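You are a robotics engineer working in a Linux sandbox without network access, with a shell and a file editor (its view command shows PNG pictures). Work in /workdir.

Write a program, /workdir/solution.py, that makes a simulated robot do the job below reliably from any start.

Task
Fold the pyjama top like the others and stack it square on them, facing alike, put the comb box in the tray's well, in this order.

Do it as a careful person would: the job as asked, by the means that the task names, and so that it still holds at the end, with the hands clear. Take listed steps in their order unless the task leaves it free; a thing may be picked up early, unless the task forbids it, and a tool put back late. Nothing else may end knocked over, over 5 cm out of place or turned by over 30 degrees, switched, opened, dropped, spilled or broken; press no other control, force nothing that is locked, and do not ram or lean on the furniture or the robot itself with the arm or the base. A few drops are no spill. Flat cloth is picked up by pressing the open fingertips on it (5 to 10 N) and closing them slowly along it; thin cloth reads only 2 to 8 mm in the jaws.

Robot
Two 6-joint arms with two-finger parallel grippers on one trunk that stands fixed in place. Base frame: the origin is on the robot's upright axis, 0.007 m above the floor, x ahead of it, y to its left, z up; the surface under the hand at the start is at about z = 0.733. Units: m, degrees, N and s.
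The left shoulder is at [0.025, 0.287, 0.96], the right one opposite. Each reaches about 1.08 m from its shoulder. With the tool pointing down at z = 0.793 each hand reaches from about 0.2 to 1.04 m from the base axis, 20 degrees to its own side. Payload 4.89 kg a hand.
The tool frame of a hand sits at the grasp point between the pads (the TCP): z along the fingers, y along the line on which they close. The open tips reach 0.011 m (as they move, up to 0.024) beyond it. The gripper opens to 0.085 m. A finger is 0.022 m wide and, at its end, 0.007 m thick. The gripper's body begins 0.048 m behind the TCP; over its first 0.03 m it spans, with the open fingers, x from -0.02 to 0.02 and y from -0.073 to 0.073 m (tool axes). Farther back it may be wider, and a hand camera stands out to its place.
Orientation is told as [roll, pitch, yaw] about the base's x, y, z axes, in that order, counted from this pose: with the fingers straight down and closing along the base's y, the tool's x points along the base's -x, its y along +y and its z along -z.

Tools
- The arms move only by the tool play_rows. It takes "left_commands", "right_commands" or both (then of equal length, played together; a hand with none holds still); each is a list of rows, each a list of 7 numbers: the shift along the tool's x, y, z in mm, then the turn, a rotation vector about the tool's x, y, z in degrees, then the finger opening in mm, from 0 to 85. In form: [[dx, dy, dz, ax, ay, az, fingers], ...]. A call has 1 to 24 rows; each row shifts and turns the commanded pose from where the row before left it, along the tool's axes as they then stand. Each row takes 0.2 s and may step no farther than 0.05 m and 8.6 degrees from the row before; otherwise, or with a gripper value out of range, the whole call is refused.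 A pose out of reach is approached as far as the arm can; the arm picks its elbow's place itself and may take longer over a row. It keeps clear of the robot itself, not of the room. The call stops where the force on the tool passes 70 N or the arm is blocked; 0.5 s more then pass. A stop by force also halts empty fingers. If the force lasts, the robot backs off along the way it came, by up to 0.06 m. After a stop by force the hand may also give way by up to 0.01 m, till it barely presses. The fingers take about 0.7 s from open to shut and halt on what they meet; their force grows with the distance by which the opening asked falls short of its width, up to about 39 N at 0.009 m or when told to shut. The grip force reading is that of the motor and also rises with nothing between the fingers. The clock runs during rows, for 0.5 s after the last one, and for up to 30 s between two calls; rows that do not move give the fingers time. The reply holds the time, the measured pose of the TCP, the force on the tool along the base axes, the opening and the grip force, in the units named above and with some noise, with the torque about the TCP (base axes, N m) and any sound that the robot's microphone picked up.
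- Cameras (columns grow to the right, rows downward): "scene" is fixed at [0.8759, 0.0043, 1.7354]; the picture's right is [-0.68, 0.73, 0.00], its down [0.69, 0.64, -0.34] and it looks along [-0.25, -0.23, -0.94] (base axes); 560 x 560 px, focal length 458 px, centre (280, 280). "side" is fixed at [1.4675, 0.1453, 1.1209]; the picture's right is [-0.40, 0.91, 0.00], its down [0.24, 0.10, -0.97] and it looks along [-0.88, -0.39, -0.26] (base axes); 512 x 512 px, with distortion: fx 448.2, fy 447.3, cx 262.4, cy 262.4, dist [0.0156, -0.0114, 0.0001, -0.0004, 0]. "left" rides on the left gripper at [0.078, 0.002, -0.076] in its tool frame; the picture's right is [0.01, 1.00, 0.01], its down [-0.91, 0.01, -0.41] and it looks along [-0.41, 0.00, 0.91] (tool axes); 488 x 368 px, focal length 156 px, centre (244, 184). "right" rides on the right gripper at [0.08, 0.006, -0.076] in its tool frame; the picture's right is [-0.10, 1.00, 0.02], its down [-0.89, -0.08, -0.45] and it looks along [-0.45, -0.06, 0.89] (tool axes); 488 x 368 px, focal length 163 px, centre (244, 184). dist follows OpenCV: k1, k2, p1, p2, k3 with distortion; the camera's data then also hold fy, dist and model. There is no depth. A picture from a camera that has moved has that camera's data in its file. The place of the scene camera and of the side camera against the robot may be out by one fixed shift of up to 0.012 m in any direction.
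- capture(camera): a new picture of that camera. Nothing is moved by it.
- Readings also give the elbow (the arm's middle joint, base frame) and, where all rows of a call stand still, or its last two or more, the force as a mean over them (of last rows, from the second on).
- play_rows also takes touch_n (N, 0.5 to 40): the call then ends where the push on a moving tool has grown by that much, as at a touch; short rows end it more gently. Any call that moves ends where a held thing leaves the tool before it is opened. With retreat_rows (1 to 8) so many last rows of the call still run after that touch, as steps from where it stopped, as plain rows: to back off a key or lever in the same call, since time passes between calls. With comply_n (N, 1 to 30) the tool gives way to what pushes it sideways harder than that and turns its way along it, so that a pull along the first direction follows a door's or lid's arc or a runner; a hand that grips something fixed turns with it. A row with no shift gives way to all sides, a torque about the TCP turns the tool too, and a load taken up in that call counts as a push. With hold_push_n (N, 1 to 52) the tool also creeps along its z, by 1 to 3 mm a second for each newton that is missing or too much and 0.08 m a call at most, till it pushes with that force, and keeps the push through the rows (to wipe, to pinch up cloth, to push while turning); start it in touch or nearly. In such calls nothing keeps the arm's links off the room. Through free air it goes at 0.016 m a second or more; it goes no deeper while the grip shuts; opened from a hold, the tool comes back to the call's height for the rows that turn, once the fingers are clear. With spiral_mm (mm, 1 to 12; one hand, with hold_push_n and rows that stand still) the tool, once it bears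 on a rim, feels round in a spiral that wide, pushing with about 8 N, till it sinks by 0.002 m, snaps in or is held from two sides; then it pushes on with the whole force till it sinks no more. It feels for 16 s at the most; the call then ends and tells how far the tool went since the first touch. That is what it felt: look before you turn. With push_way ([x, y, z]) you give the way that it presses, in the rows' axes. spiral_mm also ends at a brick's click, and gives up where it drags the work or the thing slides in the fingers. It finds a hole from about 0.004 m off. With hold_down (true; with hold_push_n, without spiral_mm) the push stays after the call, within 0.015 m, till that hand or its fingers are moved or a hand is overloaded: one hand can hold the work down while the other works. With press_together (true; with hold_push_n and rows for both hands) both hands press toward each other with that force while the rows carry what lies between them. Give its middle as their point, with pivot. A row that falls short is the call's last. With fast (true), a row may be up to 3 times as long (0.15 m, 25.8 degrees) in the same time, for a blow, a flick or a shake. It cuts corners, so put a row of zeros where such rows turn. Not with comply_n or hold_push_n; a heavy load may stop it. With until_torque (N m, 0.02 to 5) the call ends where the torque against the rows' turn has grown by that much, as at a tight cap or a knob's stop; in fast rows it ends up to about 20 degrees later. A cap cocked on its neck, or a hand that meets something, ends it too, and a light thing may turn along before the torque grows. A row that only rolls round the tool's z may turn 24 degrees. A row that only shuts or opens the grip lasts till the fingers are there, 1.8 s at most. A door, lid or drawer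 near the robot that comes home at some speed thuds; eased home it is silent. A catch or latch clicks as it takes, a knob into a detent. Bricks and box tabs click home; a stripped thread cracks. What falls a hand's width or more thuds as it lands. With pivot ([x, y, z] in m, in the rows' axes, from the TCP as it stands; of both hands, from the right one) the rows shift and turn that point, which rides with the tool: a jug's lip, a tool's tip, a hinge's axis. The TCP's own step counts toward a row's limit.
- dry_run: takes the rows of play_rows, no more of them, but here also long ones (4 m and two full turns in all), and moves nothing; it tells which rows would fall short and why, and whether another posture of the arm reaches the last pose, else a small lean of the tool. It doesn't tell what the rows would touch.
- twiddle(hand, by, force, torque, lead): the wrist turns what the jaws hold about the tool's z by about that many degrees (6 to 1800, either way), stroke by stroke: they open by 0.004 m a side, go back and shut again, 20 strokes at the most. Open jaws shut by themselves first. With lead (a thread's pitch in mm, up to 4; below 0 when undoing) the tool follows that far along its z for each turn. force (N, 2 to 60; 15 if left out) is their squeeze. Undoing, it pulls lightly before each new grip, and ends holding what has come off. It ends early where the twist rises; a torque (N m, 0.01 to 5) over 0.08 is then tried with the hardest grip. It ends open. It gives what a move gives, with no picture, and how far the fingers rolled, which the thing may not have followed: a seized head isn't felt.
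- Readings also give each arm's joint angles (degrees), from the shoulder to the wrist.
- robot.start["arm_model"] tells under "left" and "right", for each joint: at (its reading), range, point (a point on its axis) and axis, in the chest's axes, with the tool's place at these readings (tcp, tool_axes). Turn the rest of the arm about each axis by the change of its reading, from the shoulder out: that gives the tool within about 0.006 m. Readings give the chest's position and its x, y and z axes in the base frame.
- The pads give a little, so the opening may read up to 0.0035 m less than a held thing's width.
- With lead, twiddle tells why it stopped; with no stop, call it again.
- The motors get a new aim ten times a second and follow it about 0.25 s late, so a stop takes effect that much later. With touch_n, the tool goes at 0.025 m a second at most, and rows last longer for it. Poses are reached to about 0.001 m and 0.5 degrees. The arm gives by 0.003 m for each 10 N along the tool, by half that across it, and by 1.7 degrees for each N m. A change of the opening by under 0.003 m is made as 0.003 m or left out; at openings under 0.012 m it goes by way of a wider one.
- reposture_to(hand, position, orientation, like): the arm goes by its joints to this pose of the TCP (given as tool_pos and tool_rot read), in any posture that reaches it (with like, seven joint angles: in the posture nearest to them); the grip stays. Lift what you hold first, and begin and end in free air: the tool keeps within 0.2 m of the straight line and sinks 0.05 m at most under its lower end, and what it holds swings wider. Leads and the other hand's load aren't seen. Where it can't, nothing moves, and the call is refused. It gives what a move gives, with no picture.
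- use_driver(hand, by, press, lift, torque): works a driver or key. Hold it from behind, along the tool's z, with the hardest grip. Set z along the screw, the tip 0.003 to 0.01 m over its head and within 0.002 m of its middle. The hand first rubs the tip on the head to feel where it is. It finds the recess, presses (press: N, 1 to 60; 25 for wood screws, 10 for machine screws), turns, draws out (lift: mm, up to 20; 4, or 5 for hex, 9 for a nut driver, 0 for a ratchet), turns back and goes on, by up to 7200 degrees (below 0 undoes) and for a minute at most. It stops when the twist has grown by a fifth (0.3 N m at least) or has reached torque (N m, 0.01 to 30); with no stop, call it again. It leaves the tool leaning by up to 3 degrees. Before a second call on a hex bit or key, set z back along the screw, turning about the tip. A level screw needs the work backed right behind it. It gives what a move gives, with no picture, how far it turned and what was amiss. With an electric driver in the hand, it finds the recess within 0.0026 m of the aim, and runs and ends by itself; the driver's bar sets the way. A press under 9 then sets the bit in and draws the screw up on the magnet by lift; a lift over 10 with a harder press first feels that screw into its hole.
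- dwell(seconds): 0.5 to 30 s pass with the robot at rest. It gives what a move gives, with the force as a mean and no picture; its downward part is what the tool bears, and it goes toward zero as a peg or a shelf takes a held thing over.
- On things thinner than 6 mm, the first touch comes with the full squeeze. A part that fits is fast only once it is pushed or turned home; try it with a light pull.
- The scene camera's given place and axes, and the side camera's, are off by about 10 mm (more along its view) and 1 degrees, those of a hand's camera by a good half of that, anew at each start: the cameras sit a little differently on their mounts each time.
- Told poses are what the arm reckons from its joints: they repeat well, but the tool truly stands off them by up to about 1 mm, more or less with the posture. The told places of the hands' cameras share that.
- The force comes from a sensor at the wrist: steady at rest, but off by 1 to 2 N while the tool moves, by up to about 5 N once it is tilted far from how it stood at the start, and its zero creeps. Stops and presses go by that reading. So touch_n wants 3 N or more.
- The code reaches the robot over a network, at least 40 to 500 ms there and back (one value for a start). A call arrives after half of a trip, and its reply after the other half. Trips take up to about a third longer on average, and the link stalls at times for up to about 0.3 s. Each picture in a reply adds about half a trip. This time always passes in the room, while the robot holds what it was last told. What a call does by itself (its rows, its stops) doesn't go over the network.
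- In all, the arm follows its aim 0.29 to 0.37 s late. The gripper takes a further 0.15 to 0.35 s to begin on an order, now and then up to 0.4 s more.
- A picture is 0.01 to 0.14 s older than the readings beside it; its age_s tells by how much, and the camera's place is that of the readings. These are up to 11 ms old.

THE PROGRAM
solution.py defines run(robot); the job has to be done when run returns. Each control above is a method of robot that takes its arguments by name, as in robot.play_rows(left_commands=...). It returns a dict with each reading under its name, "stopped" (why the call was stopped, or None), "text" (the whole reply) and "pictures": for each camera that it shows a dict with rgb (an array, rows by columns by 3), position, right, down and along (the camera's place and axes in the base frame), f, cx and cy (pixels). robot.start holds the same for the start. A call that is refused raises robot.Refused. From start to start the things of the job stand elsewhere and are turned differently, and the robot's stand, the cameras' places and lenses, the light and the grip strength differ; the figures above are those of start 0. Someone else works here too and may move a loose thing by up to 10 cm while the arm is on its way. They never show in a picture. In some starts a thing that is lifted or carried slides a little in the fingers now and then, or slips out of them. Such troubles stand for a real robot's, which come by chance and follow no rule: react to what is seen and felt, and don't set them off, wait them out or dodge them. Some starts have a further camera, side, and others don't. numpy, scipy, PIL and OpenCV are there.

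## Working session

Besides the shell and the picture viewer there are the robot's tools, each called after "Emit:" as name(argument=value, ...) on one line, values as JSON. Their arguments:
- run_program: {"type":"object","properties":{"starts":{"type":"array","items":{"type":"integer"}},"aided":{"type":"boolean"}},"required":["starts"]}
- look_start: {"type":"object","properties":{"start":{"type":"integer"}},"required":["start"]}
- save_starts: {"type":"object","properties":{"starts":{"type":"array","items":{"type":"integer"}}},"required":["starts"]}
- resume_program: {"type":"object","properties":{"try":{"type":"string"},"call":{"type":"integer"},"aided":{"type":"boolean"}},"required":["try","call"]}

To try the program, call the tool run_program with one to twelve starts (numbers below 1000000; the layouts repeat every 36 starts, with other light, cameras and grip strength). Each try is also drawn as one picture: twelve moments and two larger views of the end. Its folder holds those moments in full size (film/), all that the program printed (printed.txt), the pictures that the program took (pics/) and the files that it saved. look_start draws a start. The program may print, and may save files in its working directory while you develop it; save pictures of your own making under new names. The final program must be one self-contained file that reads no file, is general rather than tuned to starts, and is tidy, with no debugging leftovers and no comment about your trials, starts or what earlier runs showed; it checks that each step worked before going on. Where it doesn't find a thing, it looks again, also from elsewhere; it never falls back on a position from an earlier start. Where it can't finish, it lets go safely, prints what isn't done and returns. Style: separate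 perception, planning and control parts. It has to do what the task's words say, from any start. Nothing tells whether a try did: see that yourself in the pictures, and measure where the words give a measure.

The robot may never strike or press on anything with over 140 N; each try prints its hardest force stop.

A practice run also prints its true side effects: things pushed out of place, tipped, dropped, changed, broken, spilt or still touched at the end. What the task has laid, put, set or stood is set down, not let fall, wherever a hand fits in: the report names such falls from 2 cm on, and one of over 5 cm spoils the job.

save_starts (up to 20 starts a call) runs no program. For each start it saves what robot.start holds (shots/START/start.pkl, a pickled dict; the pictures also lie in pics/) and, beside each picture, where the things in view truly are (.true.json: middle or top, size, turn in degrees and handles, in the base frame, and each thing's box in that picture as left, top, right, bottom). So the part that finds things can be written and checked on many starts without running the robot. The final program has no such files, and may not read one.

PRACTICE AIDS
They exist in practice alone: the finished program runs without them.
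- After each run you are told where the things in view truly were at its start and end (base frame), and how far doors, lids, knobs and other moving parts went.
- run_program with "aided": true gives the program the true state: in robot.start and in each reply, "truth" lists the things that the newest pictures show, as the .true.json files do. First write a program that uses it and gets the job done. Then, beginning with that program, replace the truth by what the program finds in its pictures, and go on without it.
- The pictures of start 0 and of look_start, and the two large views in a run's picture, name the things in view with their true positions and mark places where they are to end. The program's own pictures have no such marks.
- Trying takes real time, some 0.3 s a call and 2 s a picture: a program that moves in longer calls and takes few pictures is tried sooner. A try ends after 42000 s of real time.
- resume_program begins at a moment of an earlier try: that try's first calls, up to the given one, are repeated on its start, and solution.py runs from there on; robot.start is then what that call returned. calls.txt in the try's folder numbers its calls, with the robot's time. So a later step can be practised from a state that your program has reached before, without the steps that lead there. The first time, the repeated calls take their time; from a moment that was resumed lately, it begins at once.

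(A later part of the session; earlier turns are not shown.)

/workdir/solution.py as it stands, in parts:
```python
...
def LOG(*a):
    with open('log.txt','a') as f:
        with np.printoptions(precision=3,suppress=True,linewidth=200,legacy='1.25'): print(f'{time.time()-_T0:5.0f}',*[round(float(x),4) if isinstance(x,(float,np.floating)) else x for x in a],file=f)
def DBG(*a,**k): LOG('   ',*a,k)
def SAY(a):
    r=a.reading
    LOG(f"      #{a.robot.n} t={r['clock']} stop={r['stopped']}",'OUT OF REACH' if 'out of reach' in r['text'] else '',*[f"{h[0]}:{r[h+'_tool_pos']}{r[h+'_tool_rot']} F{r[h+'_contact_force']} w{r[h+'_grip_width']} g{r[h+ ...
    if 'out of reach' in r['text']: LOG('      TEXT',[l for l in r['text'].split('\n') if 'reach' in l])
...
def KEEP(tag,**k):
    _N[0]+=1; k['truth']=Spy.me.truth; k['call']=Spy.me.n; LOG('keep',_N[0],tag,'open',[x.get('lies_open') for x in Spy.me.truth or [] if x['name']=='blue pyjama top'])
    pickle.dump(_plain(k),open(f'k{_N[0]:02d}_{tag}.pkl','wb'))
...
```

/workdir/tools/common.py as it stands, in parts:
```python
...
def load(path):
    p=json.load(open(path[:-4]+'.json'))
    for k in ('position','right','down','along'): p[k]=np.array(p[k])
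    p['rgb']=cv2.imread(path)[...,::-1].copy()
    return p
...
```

Emit:
run_program(starts=[159,73,111,151,153,108,160,161,162,163], aided=true)

```text
start 159: the program ran to its end; ended at 77 s after 51 calls; force stops 0; side effects: none; picture: runs/028_start159/film.png
truly, at the start (base frame, m): blue pyjama top middle [0.806, -0.095, 0.765], its own corners (two of the hem, then the upper outer ends) [[0.908, -0.089, 0.735], [0.82, -0.062, 0.733], [0.759, -0.008, 0.736], [0.815, -0.196, 0.733]], the middle of its top edge [0.705, -0.11, 0.742], 23% lying open; comb box middle [0.74, -0.629, 0.741], turned -105.0 degrees; tray's well top [0.646, -0.371, 0.737], turned -101.0 degrees; bamboo tray middle [0.777, -0.397, 0.742], turned -101.0 degrees; folded pyjama top middle [0.81, -0.401, 0.766]; folded pyjama top middle [0.812, -0.404, 0.746]
truly, at the end (base frame, m): blue pyjama top middle [0.806, -0.095, 0.765], its own corners (two of the hem, then the upper outer ends) [[0.908, -0.089, 0.735], [0.82, -0.062, 0.733], [0.759, -0.008, 0.736], [0.815, -0.196, 0.733]], the middle of its top edge [0.705, -0.11, 0.742], 23% lying open; comb box middle [0.646, -0.37, 0.746], turned 79.0 degrees; tray's well top [0.646, -0.371, 0.737], turned -101.0 degrees; folded pyjama top middle [0.81, -0.401, 0.766]; bamboo tray middle [0.777, -0.397, 0.742], turned -101.0 degrees; folded pyjama top middle [0.812, -0.404, 0.746]

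start 73: the program ran to its end; ended at 57 s after 43 calls; force stops 0; side effects: none; picture: runs/028_start73/film.png
truly, at the start (base frame, m): blue pyjama top middle [0.809, -0.012, 0.765], its own corners (two of the hem, then the upper outer ends) [[0.91, 0.005, 0.734], [0.819, 0.022, 0.732], [0.753, 0.069, 0.735], [0.829, -0.111, 0.732]], the middle of its top edge [0.71, -0.038, 0.741], 23% lying open; comb box middle [0.834, -0.574, 0.74], turned -104.0 degrees; tray's well top [0.699, -0.316, 0.736], turned -92.0 degrees
truly, at the end (base frame, m): blue pyjama top middle [0.809, -0.012, 0.765], its own corners (two of the hem, then the upper outer ends) [[0.91, 0.005, 0.734], [0.819, 0.022, 0.732], [0.753, 0.069, 0.735], [0.829, -0.111, 0.732]], the middle of its top edge [0.71, -0.038, 0.741], 23% lying open; comb box middle [0.698, -0.314, 0.745], turned -90.0 degrees; tray's well top [0.698, -0.316, 0.736], turned -92.0 degrees; folded pyjama top middle [0.86, -0.32, 0.765]; bamboo tray middle [0.828, -0.321, 0.741], turned -92.0 degrees; folded pyjama top middle [0.863, -0.323, 0.746]

start 111: the program ran to its end; ended at 95 s after 59 calls; force stops 0; side effects: none; picture: runs/028_start111/film.png
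truly, at the start (base frame, m): blue pyjama top middle [0.872, 0.066, 0.774], its own corners (two of the hem, then the upper outer ends) [[0.973, 0.078, 0.743], [0.884, 0.1, 0.741], [0.82, 0.151, 0.744], [0.886, -0.034, 0.741]], the middle of its top edge [0.772, 0.047, 0.75], 23% lying open; comb box middle [0.857, -0.499, 0.749], turned -85.0 degrees; tray's well top [0.767, -0.202, 0.745], turned -118.0 degrees
truly, at the end (base frame, m): blue pyjama top middle [0.872, 0.066, 0.774], its own corners (two of the hem, then the upper outer ends) [[0.973, 0.078, 0.743], [0.884, 0.1, 0.741], [0.82, 0.151, 0.744], [0.886, -0.034, 0.741]], the middle of its top edge [0.772, 0.047, 0.75], 23% lying open; comb box middle [0.766, -0.204, 0.754], turned 62.0 degrees; tray's well top [0.767, -0.202, 0.745], turned -118.0 degrees; folded pyjama top middle [0.917, -0.28, 0.774]; bamboo tray middle [0.886, -0.266, 0.75], turned -118.0 degrees; folded pyjama top middle [0.918, -0.284, 0.754]

start 151: the program ran to its end; ended at 65 s after 49 calls; force stops 0; side effects: none; picture: runs/028_start151/film.png
truly, at the start (base frame, m): blue pyjama top middle [0.814, 0.097, 0.764], its own corners (two of the hem, then the upper outer ends) [[0.911, 0.125, 0.734], [0.82, 0.132, 0.732], [0.748, 0.172, 0.734], [0.844, 0.001, 0.732]], the middle of its top edge [0.718, 0.061, 0.741], 23% lying open; comb box middle [0.895, -0.512, 0.739], turned -88.0 degrees; tray's well top [0.705, -0.257, 0.735], turned -87.0 degrees; bamboo tray middle [0.839, -0.251, 0.74], turned -87.0 degrees; folded pyjama top middle [0.872, -0.248, 0.764]; folded pyjama top middle [0.875, -0.25, 0.745]
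truly, at the end (base frame, m): blue pyjama top middle [0.814, 0.097, 0.764], its own corners (two of the hem, then the upper outer ends) [[0.911, 0.125, 0.734], [0.82, 0.132, 0.732], [0.748, 0.172, 0.734], [0.844, 0.001, 0.732]], the middle of its top edge [0.718, 0.061, 0.741], 23% lying open; comb box middle [0.705, -0.258, 0.744], turned -87.0 degrees; tray's well top [0.705, -0.257, 0.735], turned -87.0 degrees; folded pyjama top middle [0.872, -0.248, 0.764]; bamboo tray middle [0.839, -0.251, 0.74], turned -87.0 degrees; folded pyjama top middle [0.875, -0.25, 0.745]; blue welcome box right inner wall middle [0.753, -0.237, 0.552], turned to -0.0 degrees (shut 90.0, open 0.0); blue welcome box right front ear middle [0.724, -0.133, 0.552], turned to -0.0 degrees (shut 90.0, open 0.0)
truly, parts that move: blue welcome box right inner wall turns from 90 (shut) to 0 (open) degrees: -0 at the start, -0 to -0 on the way, -0 at the end; blue welcome box right front ear turns from 90 (shut) to 0 (open) degrees: -0 at the start, -0 to -0 on the way, -0 at the end

start 153: the program ran to its end; ended at 70 s after 49 calls; force stops 0; side effects: none; picture: runs/028_start153/film.png
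truly, at the start (base frame, m): blue pyjama top middle [0.808, 0.076, 0.755], its own corners (two of the hem, then the upper outer ends) [[0.876, 0.084, 0.747], [0.861, 0.128, 0.746], [0.785, 0.191, 0.731], [0.896, 0.005, 0.731]], the middle of its top edge [0.763, 0.091, 0.732], 23% lying open; comb box middle [0.883, -0.524, 0.739], turned -102.0 degrees; tray's well top [0.76, -0.216, 0.735], turned -109.0 degrees; bamboo tray middle [0.88, -0.257, 0.74], turned -109.0 degrees; folded pyjama top middle [0.91, -0.265, 0.764]; folded pyjama top middle [0.913, -0.269, 0.744]
truly, at the end (base frame, m): blue pyjama top middle [0.808, 0.076, 0.755], its own corners (two of the hem, then the upper outer ends) [[0.876, 0.084, 0.747], [0.861, 0.128, 0.746], [0.785, 0.191, 0.731], [0.896, 0.005, 0.731]], the middle of its top edge [0.763, 0.091, 0.732], 23% lying open; comb box middle [0.762, -0.218, 0.744], turned 72.0 degrees; tray's well top [0.761, -0.216, 0.735], turned -109.0 degrees; folded pyjama top middle [0.911, -0.265, 0.764]; bamboo tray middle [0.881, -0.257, 0.74], turned -109.0 degrees; folded pyjama top middle [0.914, -0.269, 0.744]

start 108: the program ran to its end; ended at 80 s after 59 calls; force stops 0; side effects: none; picture: runs/028_start108/film.png
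truly, at the start (base frame, m): blue pyjama top middle [0.811, 0.022, 0.762], its own corners (two of the hem, then the upper outer ends) [[0.714, -0.001, 0.736], [0.818, -0.013, 0.735], [0.806, -0.059, 0.772], [0.797, 0.125, 0.734]], the middle of its top edge [0.919, 0.048, 0.744], 23% lying open; comb box middle [0.91, -0.487, 0.742], turned -94.0 degrees; tray's well top [0.721, -0.231, 0.738], turned -95.0 degrees; bamboo tray middle [0.854, -0.241, 0.743], turned -95.0 degrees; folded pyjama top middle [0.887, -0.242, 0.767]; folded pyjama top middle [0.89, -0.245, 0.748]
truly, at the end (base frame, m): blue pyjama top middle [0.811, 0.022, 0.762], its own corners (two of the hem, then the upper outer ends) [[0.714, -0.001, 0.736], [0.818, -0.013, 0.735], [0.806, -0.059, 0.772], [0.797, 0.125, 0.734]], the middle of its top edge [0.919, 0.048, 0.744], 23% lying open; comb box middle [0.721, -0.232, 0.747], turned 85.0 degrees; tray's well top [0.721, -0.231, 0.738], turned -95.0 degrees; folded pyjama top middle [0.887, -0.242, 0.767]; bamboo tray middle [0.854, -0.241, 0.743], turned -95.0 degrees; folded pyjama top middle [0.89, -0.245, 0.748]

start 160: the program ran to its end; ended at 93 s after 59 calls; force stops 0; side effects: none; picture: runs/028_start160/film.png
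truly, at the start (base frame, m): blue pyjama top middle [0.757, -0.078, 0.765], its own corners (two of the hem, then the upper outer ends) [[0.663, -0.094, 0.74], [0.734, -0.138, 0.74], [0.816, -0.053, 0.739], [0.638, -0.016, 0.739]], the middle of its top edge [0.717, -0.016, 0.741], 24% lying open; comb box middle [0.74, -0.654, 0.748], turned -108.0 degrees; tray's well top [0.643, -0.375, 0.743], turned -104.0 degrees; folded pyjama top middle [0.801, -0.412, 0.772]; bamboo tray middle [0.77, -0.407, 0.748], turned -104.0 degrees; folded pyjama top middle [0.803, -0.416, 0.753]
truly, at the end (base frame, m): blue pyjama top middle [0.757, -0.078, 0.765], its own corners (two of the hem, then the upper outer ends) [[0.663, -0.094, 0.74], [0.734, -0.138, 0.74], [0.816, -0.053, 0.739], [0.638, -0.016, 0.739]], the middle of its top edge [0.717, -0.016, 0.741], 24% lying open; comb box middle [0.643, -0.377, 0.753], turned 76.0 degrees; tray's well top [0.643, -0.375, 0.743], turned -104.0 degrees; folded pyjama top middle [0.801, -0.412, 0.772]; bamboo tray middle [0.77, -0.407, 0.748], turned -104.0 degrees; folded pyjama top middle [0.803, -0.416, 0.753]

start 161: the program ran to its end; ended at 70 s after 50 calls; force stops 0; side effects: none; picture: runs/028_start161/film.png
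truly, at the start (base frame, m): blue pyjama top middle [0.839, 0.135, 0.759], its own corners (two of the hem, then the upper outer ends) [[0.78, 0.065, 0.732], [0.889, 0.104, 0.732], [0.897, 0.094, 0.781], [0.801, 0.218, 0.731]], the middle of its top edge [0.931, 0.216, 0.741], 22% lying open; comb box middle [0.98, -0.469, 0.74], turned -103.0 degrees; tray's well top [0.801, -0.212, 0.735], turned -85.0 degrees
truly, at the end (base frame, m): blue pyjama top middle [0.839, 0.135, 0.759], its own corners (two of the hem, then the upper outer ends) [[0.78, 0.065, 0.732], [0.889, 0.104, 0.732], [0.897, 0.094, 0.781], [0.801, 0.218, 0.731]], the middle of its top edge [0.931, 0.216, 0.741], 22% lying open; comb box middle [0.799, -0.211, 0.745], turned 95.0 degrees; tray's well top [0.8, -0.212, 0.735], turned -85.0 degrees; folded pyjama top middle [0.963, -0.195, 0.764]; bamboo tray middle [0.931, -0.2, 0.74], turned -85.0 degrees; folded pyjama top middle [0.966, -0.198, 0.745]

start 162: the program ran to its end; ended at 63 s after 47 calls; force stops 0; side effects: none; picture: runs/028_start162/film.png
truly, at the start (base frame, m): blue pyjama top middle [0.788, 0.165, 0.769], its own corners (two of the hem, then the upper outer ends) [[0.882, 0.204, 0.739], [0.79, 0.2, 0.737], [0.714, 0.231, 0.739], [0.829, 0.072, 0.736]], the middle of its top edge [0.697, 0.117, 0.746], 23% lying open; comb box middle [0.885, -0.408, 0.745], turned -98.0 degrees; tray's well top [0.704, -0.172, 0.74], turned -94.0 degrees
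truly, at the end (base frame, m): blue pyjama top middle [0.788, 0.165, 0.769], its own corners (two of the hem, then the upper outer ends) [[0.882, 0.204, 0.739], [0.79, 0.2, 0.737], [0.714, 0.231, 0.739], [0.829, 0.072, 0.736]], the middle of its top edge [0.697, 0.117, 0.746], 23% lying open; comb box middle [0.703, -0.175, 0.75], turned 86.0 degrees; tray's well top [0.704, -0.172, 0.74], turned -94.0 degrees; folded pyjama top middle [0.866, -0.181, 0.769]; bamboo tray middle [0.834, -0.18, 0.745], turned -94.0 degrees; folded pyjama top middle [0.869, -0.184, 0.749]

start 163: the program ran to its end; ended at 90 s after 49 calls; force stops 0; side effects: none; picture: runs/028_start163/film.png
truly, at the start (base frame, m): blue pyjama top middle [0.804, -0.036, 0.778], its own corners (two of the hem, then the upper outer ends) [[0.704, -0.054, 0.748], [0.794, -0.07, 0.746], [0.862, -0.117, 0.748], [0.783, 0.063, 0.745]], the middle of its top edge [0.903, -0.009, 0.755], 23% lying open; comb box middle [0.833, -0.632, 0.754], turned -129.0 degrees; tray's well top [0.638, -0.315, 0.749], turned -107.0 degrees; folded pyjama top middle [0.798, -0.36, 0.778]; bamboo tray middle [0.766, -0.353, 0.755], turned -107.0 degrees; folded pyjama top middle [0.8, -0.364, 0.759]
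truly, at the end (base frame, m): blue pyjama top middle [0.804, -0.036, 0.778], its own corners (two of the hem, then the upper outer ends) [[0.704, -0.054, 0.748], [0.794, -0.07, 0.746], [0.862, -0.117, 0.748], [0.783, 0.063, 0.745]], the middle of its top edge [0.903, -0.009, 0.755], 23% lying open; comb box middle [0.634, -0.313, 0.759], turned -106.0 degrees; tray's well top [0.636, -0.314, 0.749], turned -107.0 degrees; folded pyjama top middle [0.796, -0.36, 0.778]; bamboo tray middle [0.764, -0.352, 0.755], turned -107.0 degrees; folded pyjama top middle [0.798, -0.363, 0.759]
```

```bash
cd /workdir && cat > tools/sq.sh <<'E'
for d in /workdir/runs/$1; do echo -n "${d#*runs/}: "; sed -n '/box Oblong/,/DONE/p' $d/log.txt | grep " w0.0[23][0-9]* g[0-9.]*$" | awk '{g=substr($NF,2)+0; w=substr($(NF-1),2)*1000; if(g>0.45||/left the tool/) printf "%s%.1f/%.1f ", (/left the tool/?"!":""), w, g}'; echo; done
E
bash tools/sq.sh '028_*'; for s in 159 108 111; do sed -n '/sides.: /,$p' runs/028_start$s/log.txt | grep -o "w0.0[0-9]* g[0-9.]*$" | tr '\n' ' '; echo; done
```

```text
028_start108: 30.0/2.3 30.0/2.7 30.0/2.7 30.0/2.4 30.0/2.1 
028_start111: 30.0/2.4 30.0/2.6 30.0/2.8 30.0/2.5 30.0/2.7 
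028_start151: 33.1/1.0 33.1/1.0 33.1/3.7 33.1/3.9 33.1/3.2 33.1/3.2 33.1/3.4 
028_start153: 32.8/1.1 32.8/3.1 32.8/2.6 32.8/2.2 32.8/2.3 32.8/2.9 
028_start159: 31.7/2.0 31.7/2.2 31.7/2.5 31.7/1.8 31.7/1.9 
028_start160: 30.4/1.7 30.4/2.0 30.4/1.1 30.4/2.1 30.4/2.4 
028_start161: 32.5/2.0 32.5/2.4 32.5/2.1 32.5/2.1 32.5/1.9 32.5/2.3 
028_start162: 32.8/2.6 32.8/2.0 32.8/1.9 32.8/2.0 32.8/2.1 
028_start163: 36.0/0.7 32.9/0.6 32.4/2.6 32.4/3.1 32.4/2.7 32.4/2.6 32.4/2.8 
028_start73: 33.9/1.4 33.9/0.8 33.9/0.9 33.9/1.1 33.9/1.1 
w0.0552 g0.1 w0.0552 g0.1 w0.0403 g0.1 w0.0365 g0.1 w0.0391 g0.1 w0.0353 g0.0 w0.0391 g0.0 w0.0353 g0.1 w0.0384 g0.1 w0.0343 g0.0 w0.0379 g0.0 w0.0343 g0.0 w0.0372 g0.2 w0.0331 g0.0 w0.0372 g0.0 w0.0331 g0.0 w0.036 g0.0 w0.0319 g0.1 w0.036 g0.1 w0.0319 g0.0 w0.0353 g0.1 w0.0317 g2.0 w0.0317 g2.2 w0.0317 g2.5 w0.0317 g1.8 w0.0317 g1.9 w0.0403 g0.0 w0.0852 g0.1 w0.0852 g0.1 
w0.0554 g0.0 w0.0554 g0.1 w0.0403 g0.0 w0.0363 g0.0 w0.0396 g0.2 w0.0356 g0.1 w0.0396 g0.0 w0.0356 g0.1 w0.0383 g0.0 w0.0343 g0.0 w0.0383 g0.1 w0.0343 g0.0 w0.0376 g0.0 w0.0337 g0.0 w0.0376 g0.0 w0.0337 g0.0 w0.0363 g0.0 w0.0323 g0.0 w0.0363 g0.2 w0.0323 g0.0 w0.0356 g0.1 w0.0317 g0.0 w0.0356 g0.0 w0.0317 g0.0 w0.0343 g0.1 w0.0304 g0.1 w0.0343 g0.1 w0.0304 g0.1 w0.0337 g0.0 w0.03 g2.3 w0.03 g2.7 w0.03 g2.7 w0.03 g2.4 w0.03 g2.1 w0.0393 g0.0 w0.0851 g0.1 w0.0851 g0.0 
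w0.0551 g0.0 w0.0551 g0.2 w0.0403 g0.1 w0.0359 g0.2 w0.0392 g0.0 w0.0352 g0.0 w0.0392 g0.1 w0.0352 g0.0 w0.0385 g0.1 w0.034 g0.0 w0.0385 g0.1 w0.034 g0.1 w0.0374 g0.2 w0.0333 g0.1 w0.0374 g0.1 w0.0333 g0.0 w0.0363 g0.1 w0.0326 g0.0 w0.0363 g0.1 w0.0326 g0.0 w0.0352 g0.1 w0.0311 g0.1 w0.0352 g0.0 w0.0311 g0.1 w0.0344 g0.0 w0.0303 g0.1 w0.0344 g0.0 w0.0303 g0.1 w0.0333 g0.1 w0.03 g2.4 w0.03 g2.6 w0.03 g2.8 w0.03 g2.5 w0.03 g2.7 w0.0389 g0.1 w0.0851 g0.1 w0.0851 g0.0 
```

```bash
cd /workdir && ls runs | tail -3 && cat > final.sh <<'E'
#!/bin/bash
# clean build: no dev hooks
cd /workdir; cat src/*.py | grep -v -E '^\s*(DBG|LOG|SAY|KEEP)\(' | python3 -c "
import sys,re
s=sys.stdin.read(); s=re.sub(r'[ \t]+\n','\n',s); s=re.sub(r'\n{4,}','\n\n\n',s); open('solution.py','w').write(s.rstrip()+'\n')"
python3 -m py_compile solution.py && wc -l solution.py; grep -n -E 'DBG|LOG\(|SAY|KEEP|truth' solution.py
E
chmod +x final.sh; ./final.sh; python3 - <<'E'
import ast,re,collections
src=open('/workdir/solution.py').read(); t=ast.parse(src)
used=collections.Counter([n.id for n in ast.walk(t) if isinstance(n,ast.Name) and isinstance(n.ctx,ast.Load)]+[n.attr for n in ast.walk(t) if isinstance(n,ast.Attribute) and isinstance(n.ctx,ast.Load)])
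for n in ast.walk(t):
    if isinstance(n,(ast.FunctionDef,ast.ClassDef)) and not used[n.name] and not n.name.startswith('__'): print('unused',n.name)
    if isinstance(n,ast.Name) and isinstance(n.ctx,ast.Store) and not used[n.id] and n.id!='_': print('unused name',n.id,n.lineno)
    if isinstance(n,ast.Attribute) and isinstance(n.ctx,ast.Store) and not used[n.attr]: print('unused attr',n.attr,n.lineno)
    if isinstance(n,ast.FunctionDef):
        loads={m.id for m in ast.walk(n) if isinstance(m,ast.Name) and isinstance(m.ctx,ast.Load)}
        for a in n.args.args:
            if a.arg not in loads and a.arg not in('self','cls'): print('unused arg',n.name,a.arg)
        for m in ast.walk(n):
            if isinstance(m,ast.Name) and isinstance(m.ctx,ast.Store) and m.id not in loads and m.id!='_': print('unused local',n.name,m.id)
L=src.split('\n'); print([sum(len(l)>k for l in L) for k in (100,120,130,140)])
E
```

```text
028_start162
028_start163
028_start73
1971 solution.py
unused local pieces count
unused around
unused force
unused wait
unused name ARMPIT 579
unused name CUFF 579
unused name ROLL 1360
[254, 55, 11, 0]
```

```bash
cd /workdir && sed -n '/^class Job/,$p' src/80_job.py | grep -v -E '^\s*(DBG|LOG|SAY|KEEP)\(' | sed -n '1,60p;125,220p'
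```

```text
class Job:
    """The steps of the job. Each looks first, and looks again to see that it worked."""

    def __init__(self, robot):
        self.scout = Scout(Arms(robot))
        self.hands, self.planner = self.scout.hands, self.scout.planner
        self.pattern, self.folder = Pattern(), Folder(self.planner)
        self.home, self.stacked = None, False

    def recover(self, trouble):
        print(f"Trying again: {trouble}.")
        self.hands.put_down()

    def top(self, *how):
        shape, views = self.scout.top(*how)
        if not shape:
            raise Trouble("the top is not on the table")
        return shape, views

    def clear_tray(self):
        """Take the top back to the table if it has been stacked, or has fallen onto the tray."""
        for _ in range(4):
            tray, views = self.scout.tray()
            shape = find_stacked(views, tray.pile)
            stray = shape.places[(tray.pile.outside(shape.places) > 0.03) & (tray.rim.outside(shape.places) < 0)] if shape else []
            if not (self.stacked or len(stray) > 200) or self.scout.top()[0]:
                self.stacked = False
                return
            place = at(stray[np.argmin(length(stray - stray.mean(0)))] if len(stray) > 200 else tray.pile.centre, self.planner.table.z)
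            reach = self.planner.reach["right"]
            self.hands.pluck("right", Aim.tips_at(place, reach.leaning(place, reach.least_lean(place)), 30))
        raise Trouble("the top would not come off the tray")

    def spread(self):
        """Hang the top up and lay it out until it lies smooth, face down, with its collar toward the robot."""
        spreader, face_up = Spreader(self.planner), None
        for _ in range(20):
            lie = self.pattern.fits(self.top()[0])[0]
            face_up = self.scout.face_up(lie) if lie.shows_collar() else face_up
            if spreader.tried[-1:] == ["last"] and not spreader.failed and lie.score > 0.85 and lie.shows_collar() and not face_up:
                return lie.centred()
            hanging = spreader.choose(lie, face_up)
            if not hanging:
                raise Trouble("the top is out of reach")
            try:
                laying = self.hands.hang_and_lay(hanging)
                self.scout.top_place = laying.holds[-1].frame.place((laying.drape.depth / 2, 0.0))
                face_up, spreader.failed = laying.drape.face_up, []
            except Trouble as trouble:
                self.recover(trouble)
                face_up, spreader.failed = None, spreader.failed + [hanging.name]
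        raise Trouble("the top would not lie flat")

    def fold(self, lie, plans, height):
        """Make the first of these folds, each from one spot of the pattern to another, that is within reach."""
        for start, end in plans:
            if stroke := self.folder.fold(*lie.frame.place([start, end]), height):
                self.hands.stroke(stroke)
                self.scout.top_place = lie.frame.place((0.28, 0.0))
                return replace(lie, shape=self.top(0.35, 0.005)[0])
            self.home = None

    def stack(self, packet):
        """Lay the folded top on the pile, having drawn the tray nearer if both hands do not reach over it."""
        self.scout.pile()
        if self.folder.tray_for(packet) is not self.planner.tray:
            self.home = self.planner.tray
            self.scout.box()
            self.slide_tray(self.folder.tray_for(packet))
            self.scout.pile()
        packet, pile = self.packet(packet.angle, 2.0), self.planner.tray.pile
        if not (stroke := self.folder.stack(packet, pile)):
            raise Trouble("the pile is out of reach")
        self.stacked = True
        self.hands.stroke(stroke)

    def stack_flaw(self):
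        """The worst flaw of the top on the pile, and its share of what is allowed."""
        tray, views = self.scout.tray()
        shape = find_stacked(views, tray.pile)
        packet = shape and shape.oblong(tray.pile.angle, tray.pile.z + PACKET_HEIGHT)
        if not packet:
            return "it has no straight sides", np.inf
        found = flaws(views, shape, packet, tray.pile.size + 0.003)
        found["it lies askew"] = np.abs(tray.pile.outside(packet.corners())).max() / 0.025
        return max(found.items(), key=lambda item: item[1])

    def fold_and_stack(self):
        width = self.scout.pile().size[1] - 0.014
        for leniency in (0.9, 0.95, 1.0, 1.0, 1.1, 1.2, 1.6):
            try:
                self.clear_tray()
                self.return_tray()
                self.stack(self.fold_in_half(self.fold_sides(self.spread(), width), leniency))
                flaw, share = self.stack_flaw()
                if share < leniency + 0.4:
                    return
                raise Trouble(f"the top lies badly on the pile: {flaw}")
            except Trouble as trouble:
                self.recover(trouble)
        self.return_tray()
        raise Trouble("all tries failed")

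    def take_box(self, box, hand, play, squeeze):
        """Hover over the box, see that it is still there, and carry it to the well."""
        if not (aims := self.planner.box_aims(hand, box)):
            raise Trouble("the comb box is out of reach")
        take = replace(aims[0], opening=1000 * BOX_SIZE[1] + play)
        self.hands.fly({hand: self.planner.above(hand, take, 0.11)})
        if not shows_box(self.scout.eyes.view(hand), box):
            raise Trouble("the comb box has been moved")
        self.hands.move_box(hand, take, aims[1], squeeze)
        self.planner.box = replace(box, centre=self.planner.tray.well.centre, angle=self.planner.tray.well.angle + 90)

    def box_in_well(self):
        tray, box = self.scout.tray()[0], self.scout.box()
        return tray.well.outside(box.corners()).max() < 0.0

    def put_box(self):
        tries = [(22, 1.2), (22, 1.2), (22, 1.6), (12, 1.6), (22, 2.0), (12, 2.0), (22, 3.0), (12, 3.0)]
        while not self.box_in_well():
            if not tries:
                raise Trouble("all tries failed")
            try:
                self.take_box(self.planner.box, "right", *tries.pop(0))
            except Trouble as trouble:
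                self.recover(trouble)

    def withdraw(self):
        self.hands.fly({})


def run(robot):
    steps = [(Job.fold_and_stack, "the pyjama top is not neatly folded and stacked"),
             (Job.return_tray, "the tray may not be back in its place"),
             (Job.put_box, "the comb box is not in the well"),
             (Job.withdraw, "the hands are not at rest")]
    job = None
    try:
        job = Job(robot)
        while steps:
            steps[0][0](job)
            steps.pop(0)
    except (Trouble, robot.Refused) as trouble:
        print(f"Stopped, as {trouble}: {'; '.join(undone for _, undone in steps)}.")
        if job:
            job.hands.put_down()
```

```bash
cd /workdir && grep -h "'collar'" runs/02[4-8]_*/log.txt | sed 's/.*array(\[//; s/\]).*//' | awk -F, '{d=$1-$2; if(NR==1||d<m)m=d} END{print NR, "collar reads, least margin", m}'; grep -h "'good'" runs/0[12]*/log.txt | sed "s/.*'good': //; s/,.*//" | sort -n | head -3; ls shots | wc -l; ls shots | sort -n | tr '\n' ' '; ls shots/1 shots/1/pics
```

```text
119 collar reads, least margin 0.001
35
72
73
36
0 1 2 3 4 5 6 7 8 9 10 11 12 13 14 15 16 17 18 19 20 21 22 23 24 25 26 27 28 29 30 31 32 33 34 35 shots/1:
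pics
start.pkl

shots/1/pics:
000_left.json
000_left.png
000_left.true.json
000_right.json
000_right.png
000_right.true.json
000_scene.json
000_scene.png
000_scene.true.json
000_side.json
000_side.png
000_side.true.json
```

Emit:
save_starts(starts=[1003,2417,5566,10241,33333,47120,88991,123457,200005,271828,314159,404040,499999,555557,618033,707107,777781,866025,912345,999983])

```text
shots/1003: start.pkl, pics/000_scene.true.json, pics/000_right.true.json, pics/000_left.true.json, pics/000_side.true.json
shots/2417: start.pkl, pics/000_scene.true.json, pics/000_right.true.json, pics/000_left.true.json, pics/000_side.true.json
shots/5566: start.pkl, pics/000_scene.true.json, pics/000_right.true.json, pics/000_left.true.json, pics/000_side.true.json
shots/10241: start.pkl, pics/000_scene.true.json, pics/000_right.true.json, pics/000_left.true.json, pics/000_side.true.json
shots/33333: start.pkl, pics/000_scene.true.json, pics/000_right.true.json, pics/000_left.true.json, pics/000_side.true.json
shots/47120: start.pkl, pics/000_scene.true.json, pics/000_right.true.json, pics/000_left.true.json, pics/000_side.true.json
shots/88991: start.pkl, pics/000_scene.true.json, pics/000_right.true.json, pics/000_left.true.json, pics/000_side.true.json
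shots/123457: start.pkl, pics/000_scene.true.json, pics/000_right.true.json, pics/000_left.true.json, pics/000_side.true.json
shots/200005: start.pkl, pics/000_scene.true.json, pics/000_right.true.json, pics/000_left.true.json, pics/000_side.true.json
shots/271828: start.pkl, pics/000_scene.true.json, pics/000_right.true.json, pics/000_left.true.json, pics/000_side.true.json
shots/314159: start.pkl, pics/000_scene.true.json, pics/000_right.true.json, pics/000_left.true.json, pics/000_side.true.json
shots/404040: start.pkl, pics/000_scene.true.json, pics/000_right.true.json, pics/000_left.true.json, pics/000_side.true.json
shots/499999: start.pkl, pics/000_scene.true.json, pics/000_right.true.json, pics/000_left.true.json, pics/000_side.true.json
shots/555557: start.pkl, pics/000_scene.true.json, pics/000_right.true.json, pics/000_left.true.json, pics/000_side.true.json
shots/618033: start.pkl, pics/000_scene.true.json, pics/000_right.true.json, pics/000_left.true.json, pics/000_side.true.json
shots/707107: start.pkl, pics/000_scene.true.json, pics/000_right.true.json, pics/000_left.true.json, pics/000_side.true.json
shots/777781: start.pkl, pics/000_scene.true.json, pics/000_right.true.json, pics/000_left.true.json, pics/000_side.true.json
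shots/866025: start.pkl, pics/000_scene.true.json, pics/000_right.true.json, pics/000_left.true.json, pics/000_side.true.json
shots/912345: start.pkl, pics/000_scene.true.json, pics/000_right.true.json, pics/000_left.true.json, pics/000_side.true.json
shots/999983: start.pkl, pics/000_scene.true.json, pics/000_right.true.json, pics/000_left.true.json, pics/000_side.true.json
```

```bash
cd /workdir && grep "'collar'" runs/0[12]*/log.txt | sed 's/log.txt.*array(\[/,/; s/\]).*//' | awk -F, '{print $2-$3, $0}' | sort -n | head -14; python3 - <<'E'
import json,glob,numpy as np
B=[];names=set()
for f in glob.glob('/workdir/shots/*/pics/000_scene.true.json'):
    j=json.load(open(f)); T=j if isinstance(j,list) else j.get('things',j)
    for t in T:
        names.add(t['name'])
        if t['name']=='comb box': B.append(t['size']+[t['tilt']])
B=np.array(B); print(len(B),B.min(0),B.max(0)); print(names)
E
```

```text
-0.075 runs/017_start22/,-0.009,  0.066
-0.068 runs/017_start22/,0.002, 0.07 
-0.067 runs/017_start22/,0.001, 0.068
-0.065 runs/017_start11/,0.001, 0.066
-0.064 runs/017_start11/,0.002, 0.066
-0.064 runs/017_start11/,0.002, 0.066
-0.064 runs/017_start22/,0.   , 0.064
-0.029 runs/017_start22/,-0.003,  0.026
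-0.027 runs/017_start26/,0.006, 0.033
-0.011 runs/017_start6/,0.008, 0.019
0.001 runs/026_start142/,0.002, 0.001
0.002 runs/017_start17/,0.022, 0.02 
0.002 runs/026_start143/,0.005, 0.003
0.007 runs/017_start21/,0.009, 0.002
56 [0.102 0.03  0.017 0.   ] [0.119 0.035 0.019 0.   ]
{'comb box', "tray's well", 'folded pyjama top', 'blue pyjama top', 'bamboo tray'}
```

```bash
cd /workdir && grep "'collar'" runs/02[1-8]*/log.txt | sed 's/log.txt.*array(\[/,/; s/\]).*//' | awk -F, '{print $2-$3, $0}' | sort -n | head -8; for s in 142 143; do grep -n "'collar'\|keep.*tray\|transfer" runs/026_start$s/log.txt | cut -c1-260 | head -14; done
```

```text
0.001 runs/026_start142/,0.002, 0.001
0.002 runs/026_start143/,0.005, 0.003
0.007 runs/026_start120/,0.009, 0.002
0.008 runs/027_start156/,0.008, 0.   
0.022 runs/024_start92/, 0.021, -0.001
0.035 runs/024_start99/,0.035, 0.   
0.038 runs/023_start2/, 0.037, -0.001
0.038 runs/024_start74/, 0.037, -0.001
7:   23     {'collar': array([0.002, 0.001])}
11:   38 keep 2 tray open [0.23]
12:   38     {'collar': array([0.073, 0.   ])}
15:   41 keep 3 tray open [0.23]
141: 2011 keep 17 tray open [0.23]
142: 2011     {'collar': array([0.072, 0.   ])}
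146: 2014 transfer Oblong(centre=array([0.735, 0.269]), angle=-5.801321778164716, size=array([0.176, 0.154]), z=0.7628610979045131) Oblong(centre=array([ 0.927, -0.096]), angle=22.25, size=array([0.183, 0.167]), z=0.7868610979045131)
157: 2305 keep 19 tray open [0.26]
163: 2308 keep 21 tray open [0.26]
189: 2351 keep 23 tray open [0.26]
7:   18     {'collar': array([0.005, 0.003])}
11:   27 keep 2 tray open [0.21]
12:   27     {'collar': array([ 0.06, -0.  ])}
15:   30 keep 3 tray open [0.21]
165: 2258 keep 20 tray open [0.25]
166: 2258     {'collar': array([ 0.061, -0.   ])}
170: 2262 transfer Oblong(centre=array([0.739, 0.303]), angle=-2.245594733557413, size=array([0.186, 0.157]), z=0.7592229872517104) Oblong(centre=array([ 0.863, -0.071]), angle=7.75, size=array([0.185, 0.17 ]), z=0.7832229872517105)
181: 2545 keep 22 tray open [0.28]
187: 2548 keep 24 tray open [0.28]
209: 2585 keep 26 tray open [0.28]
```

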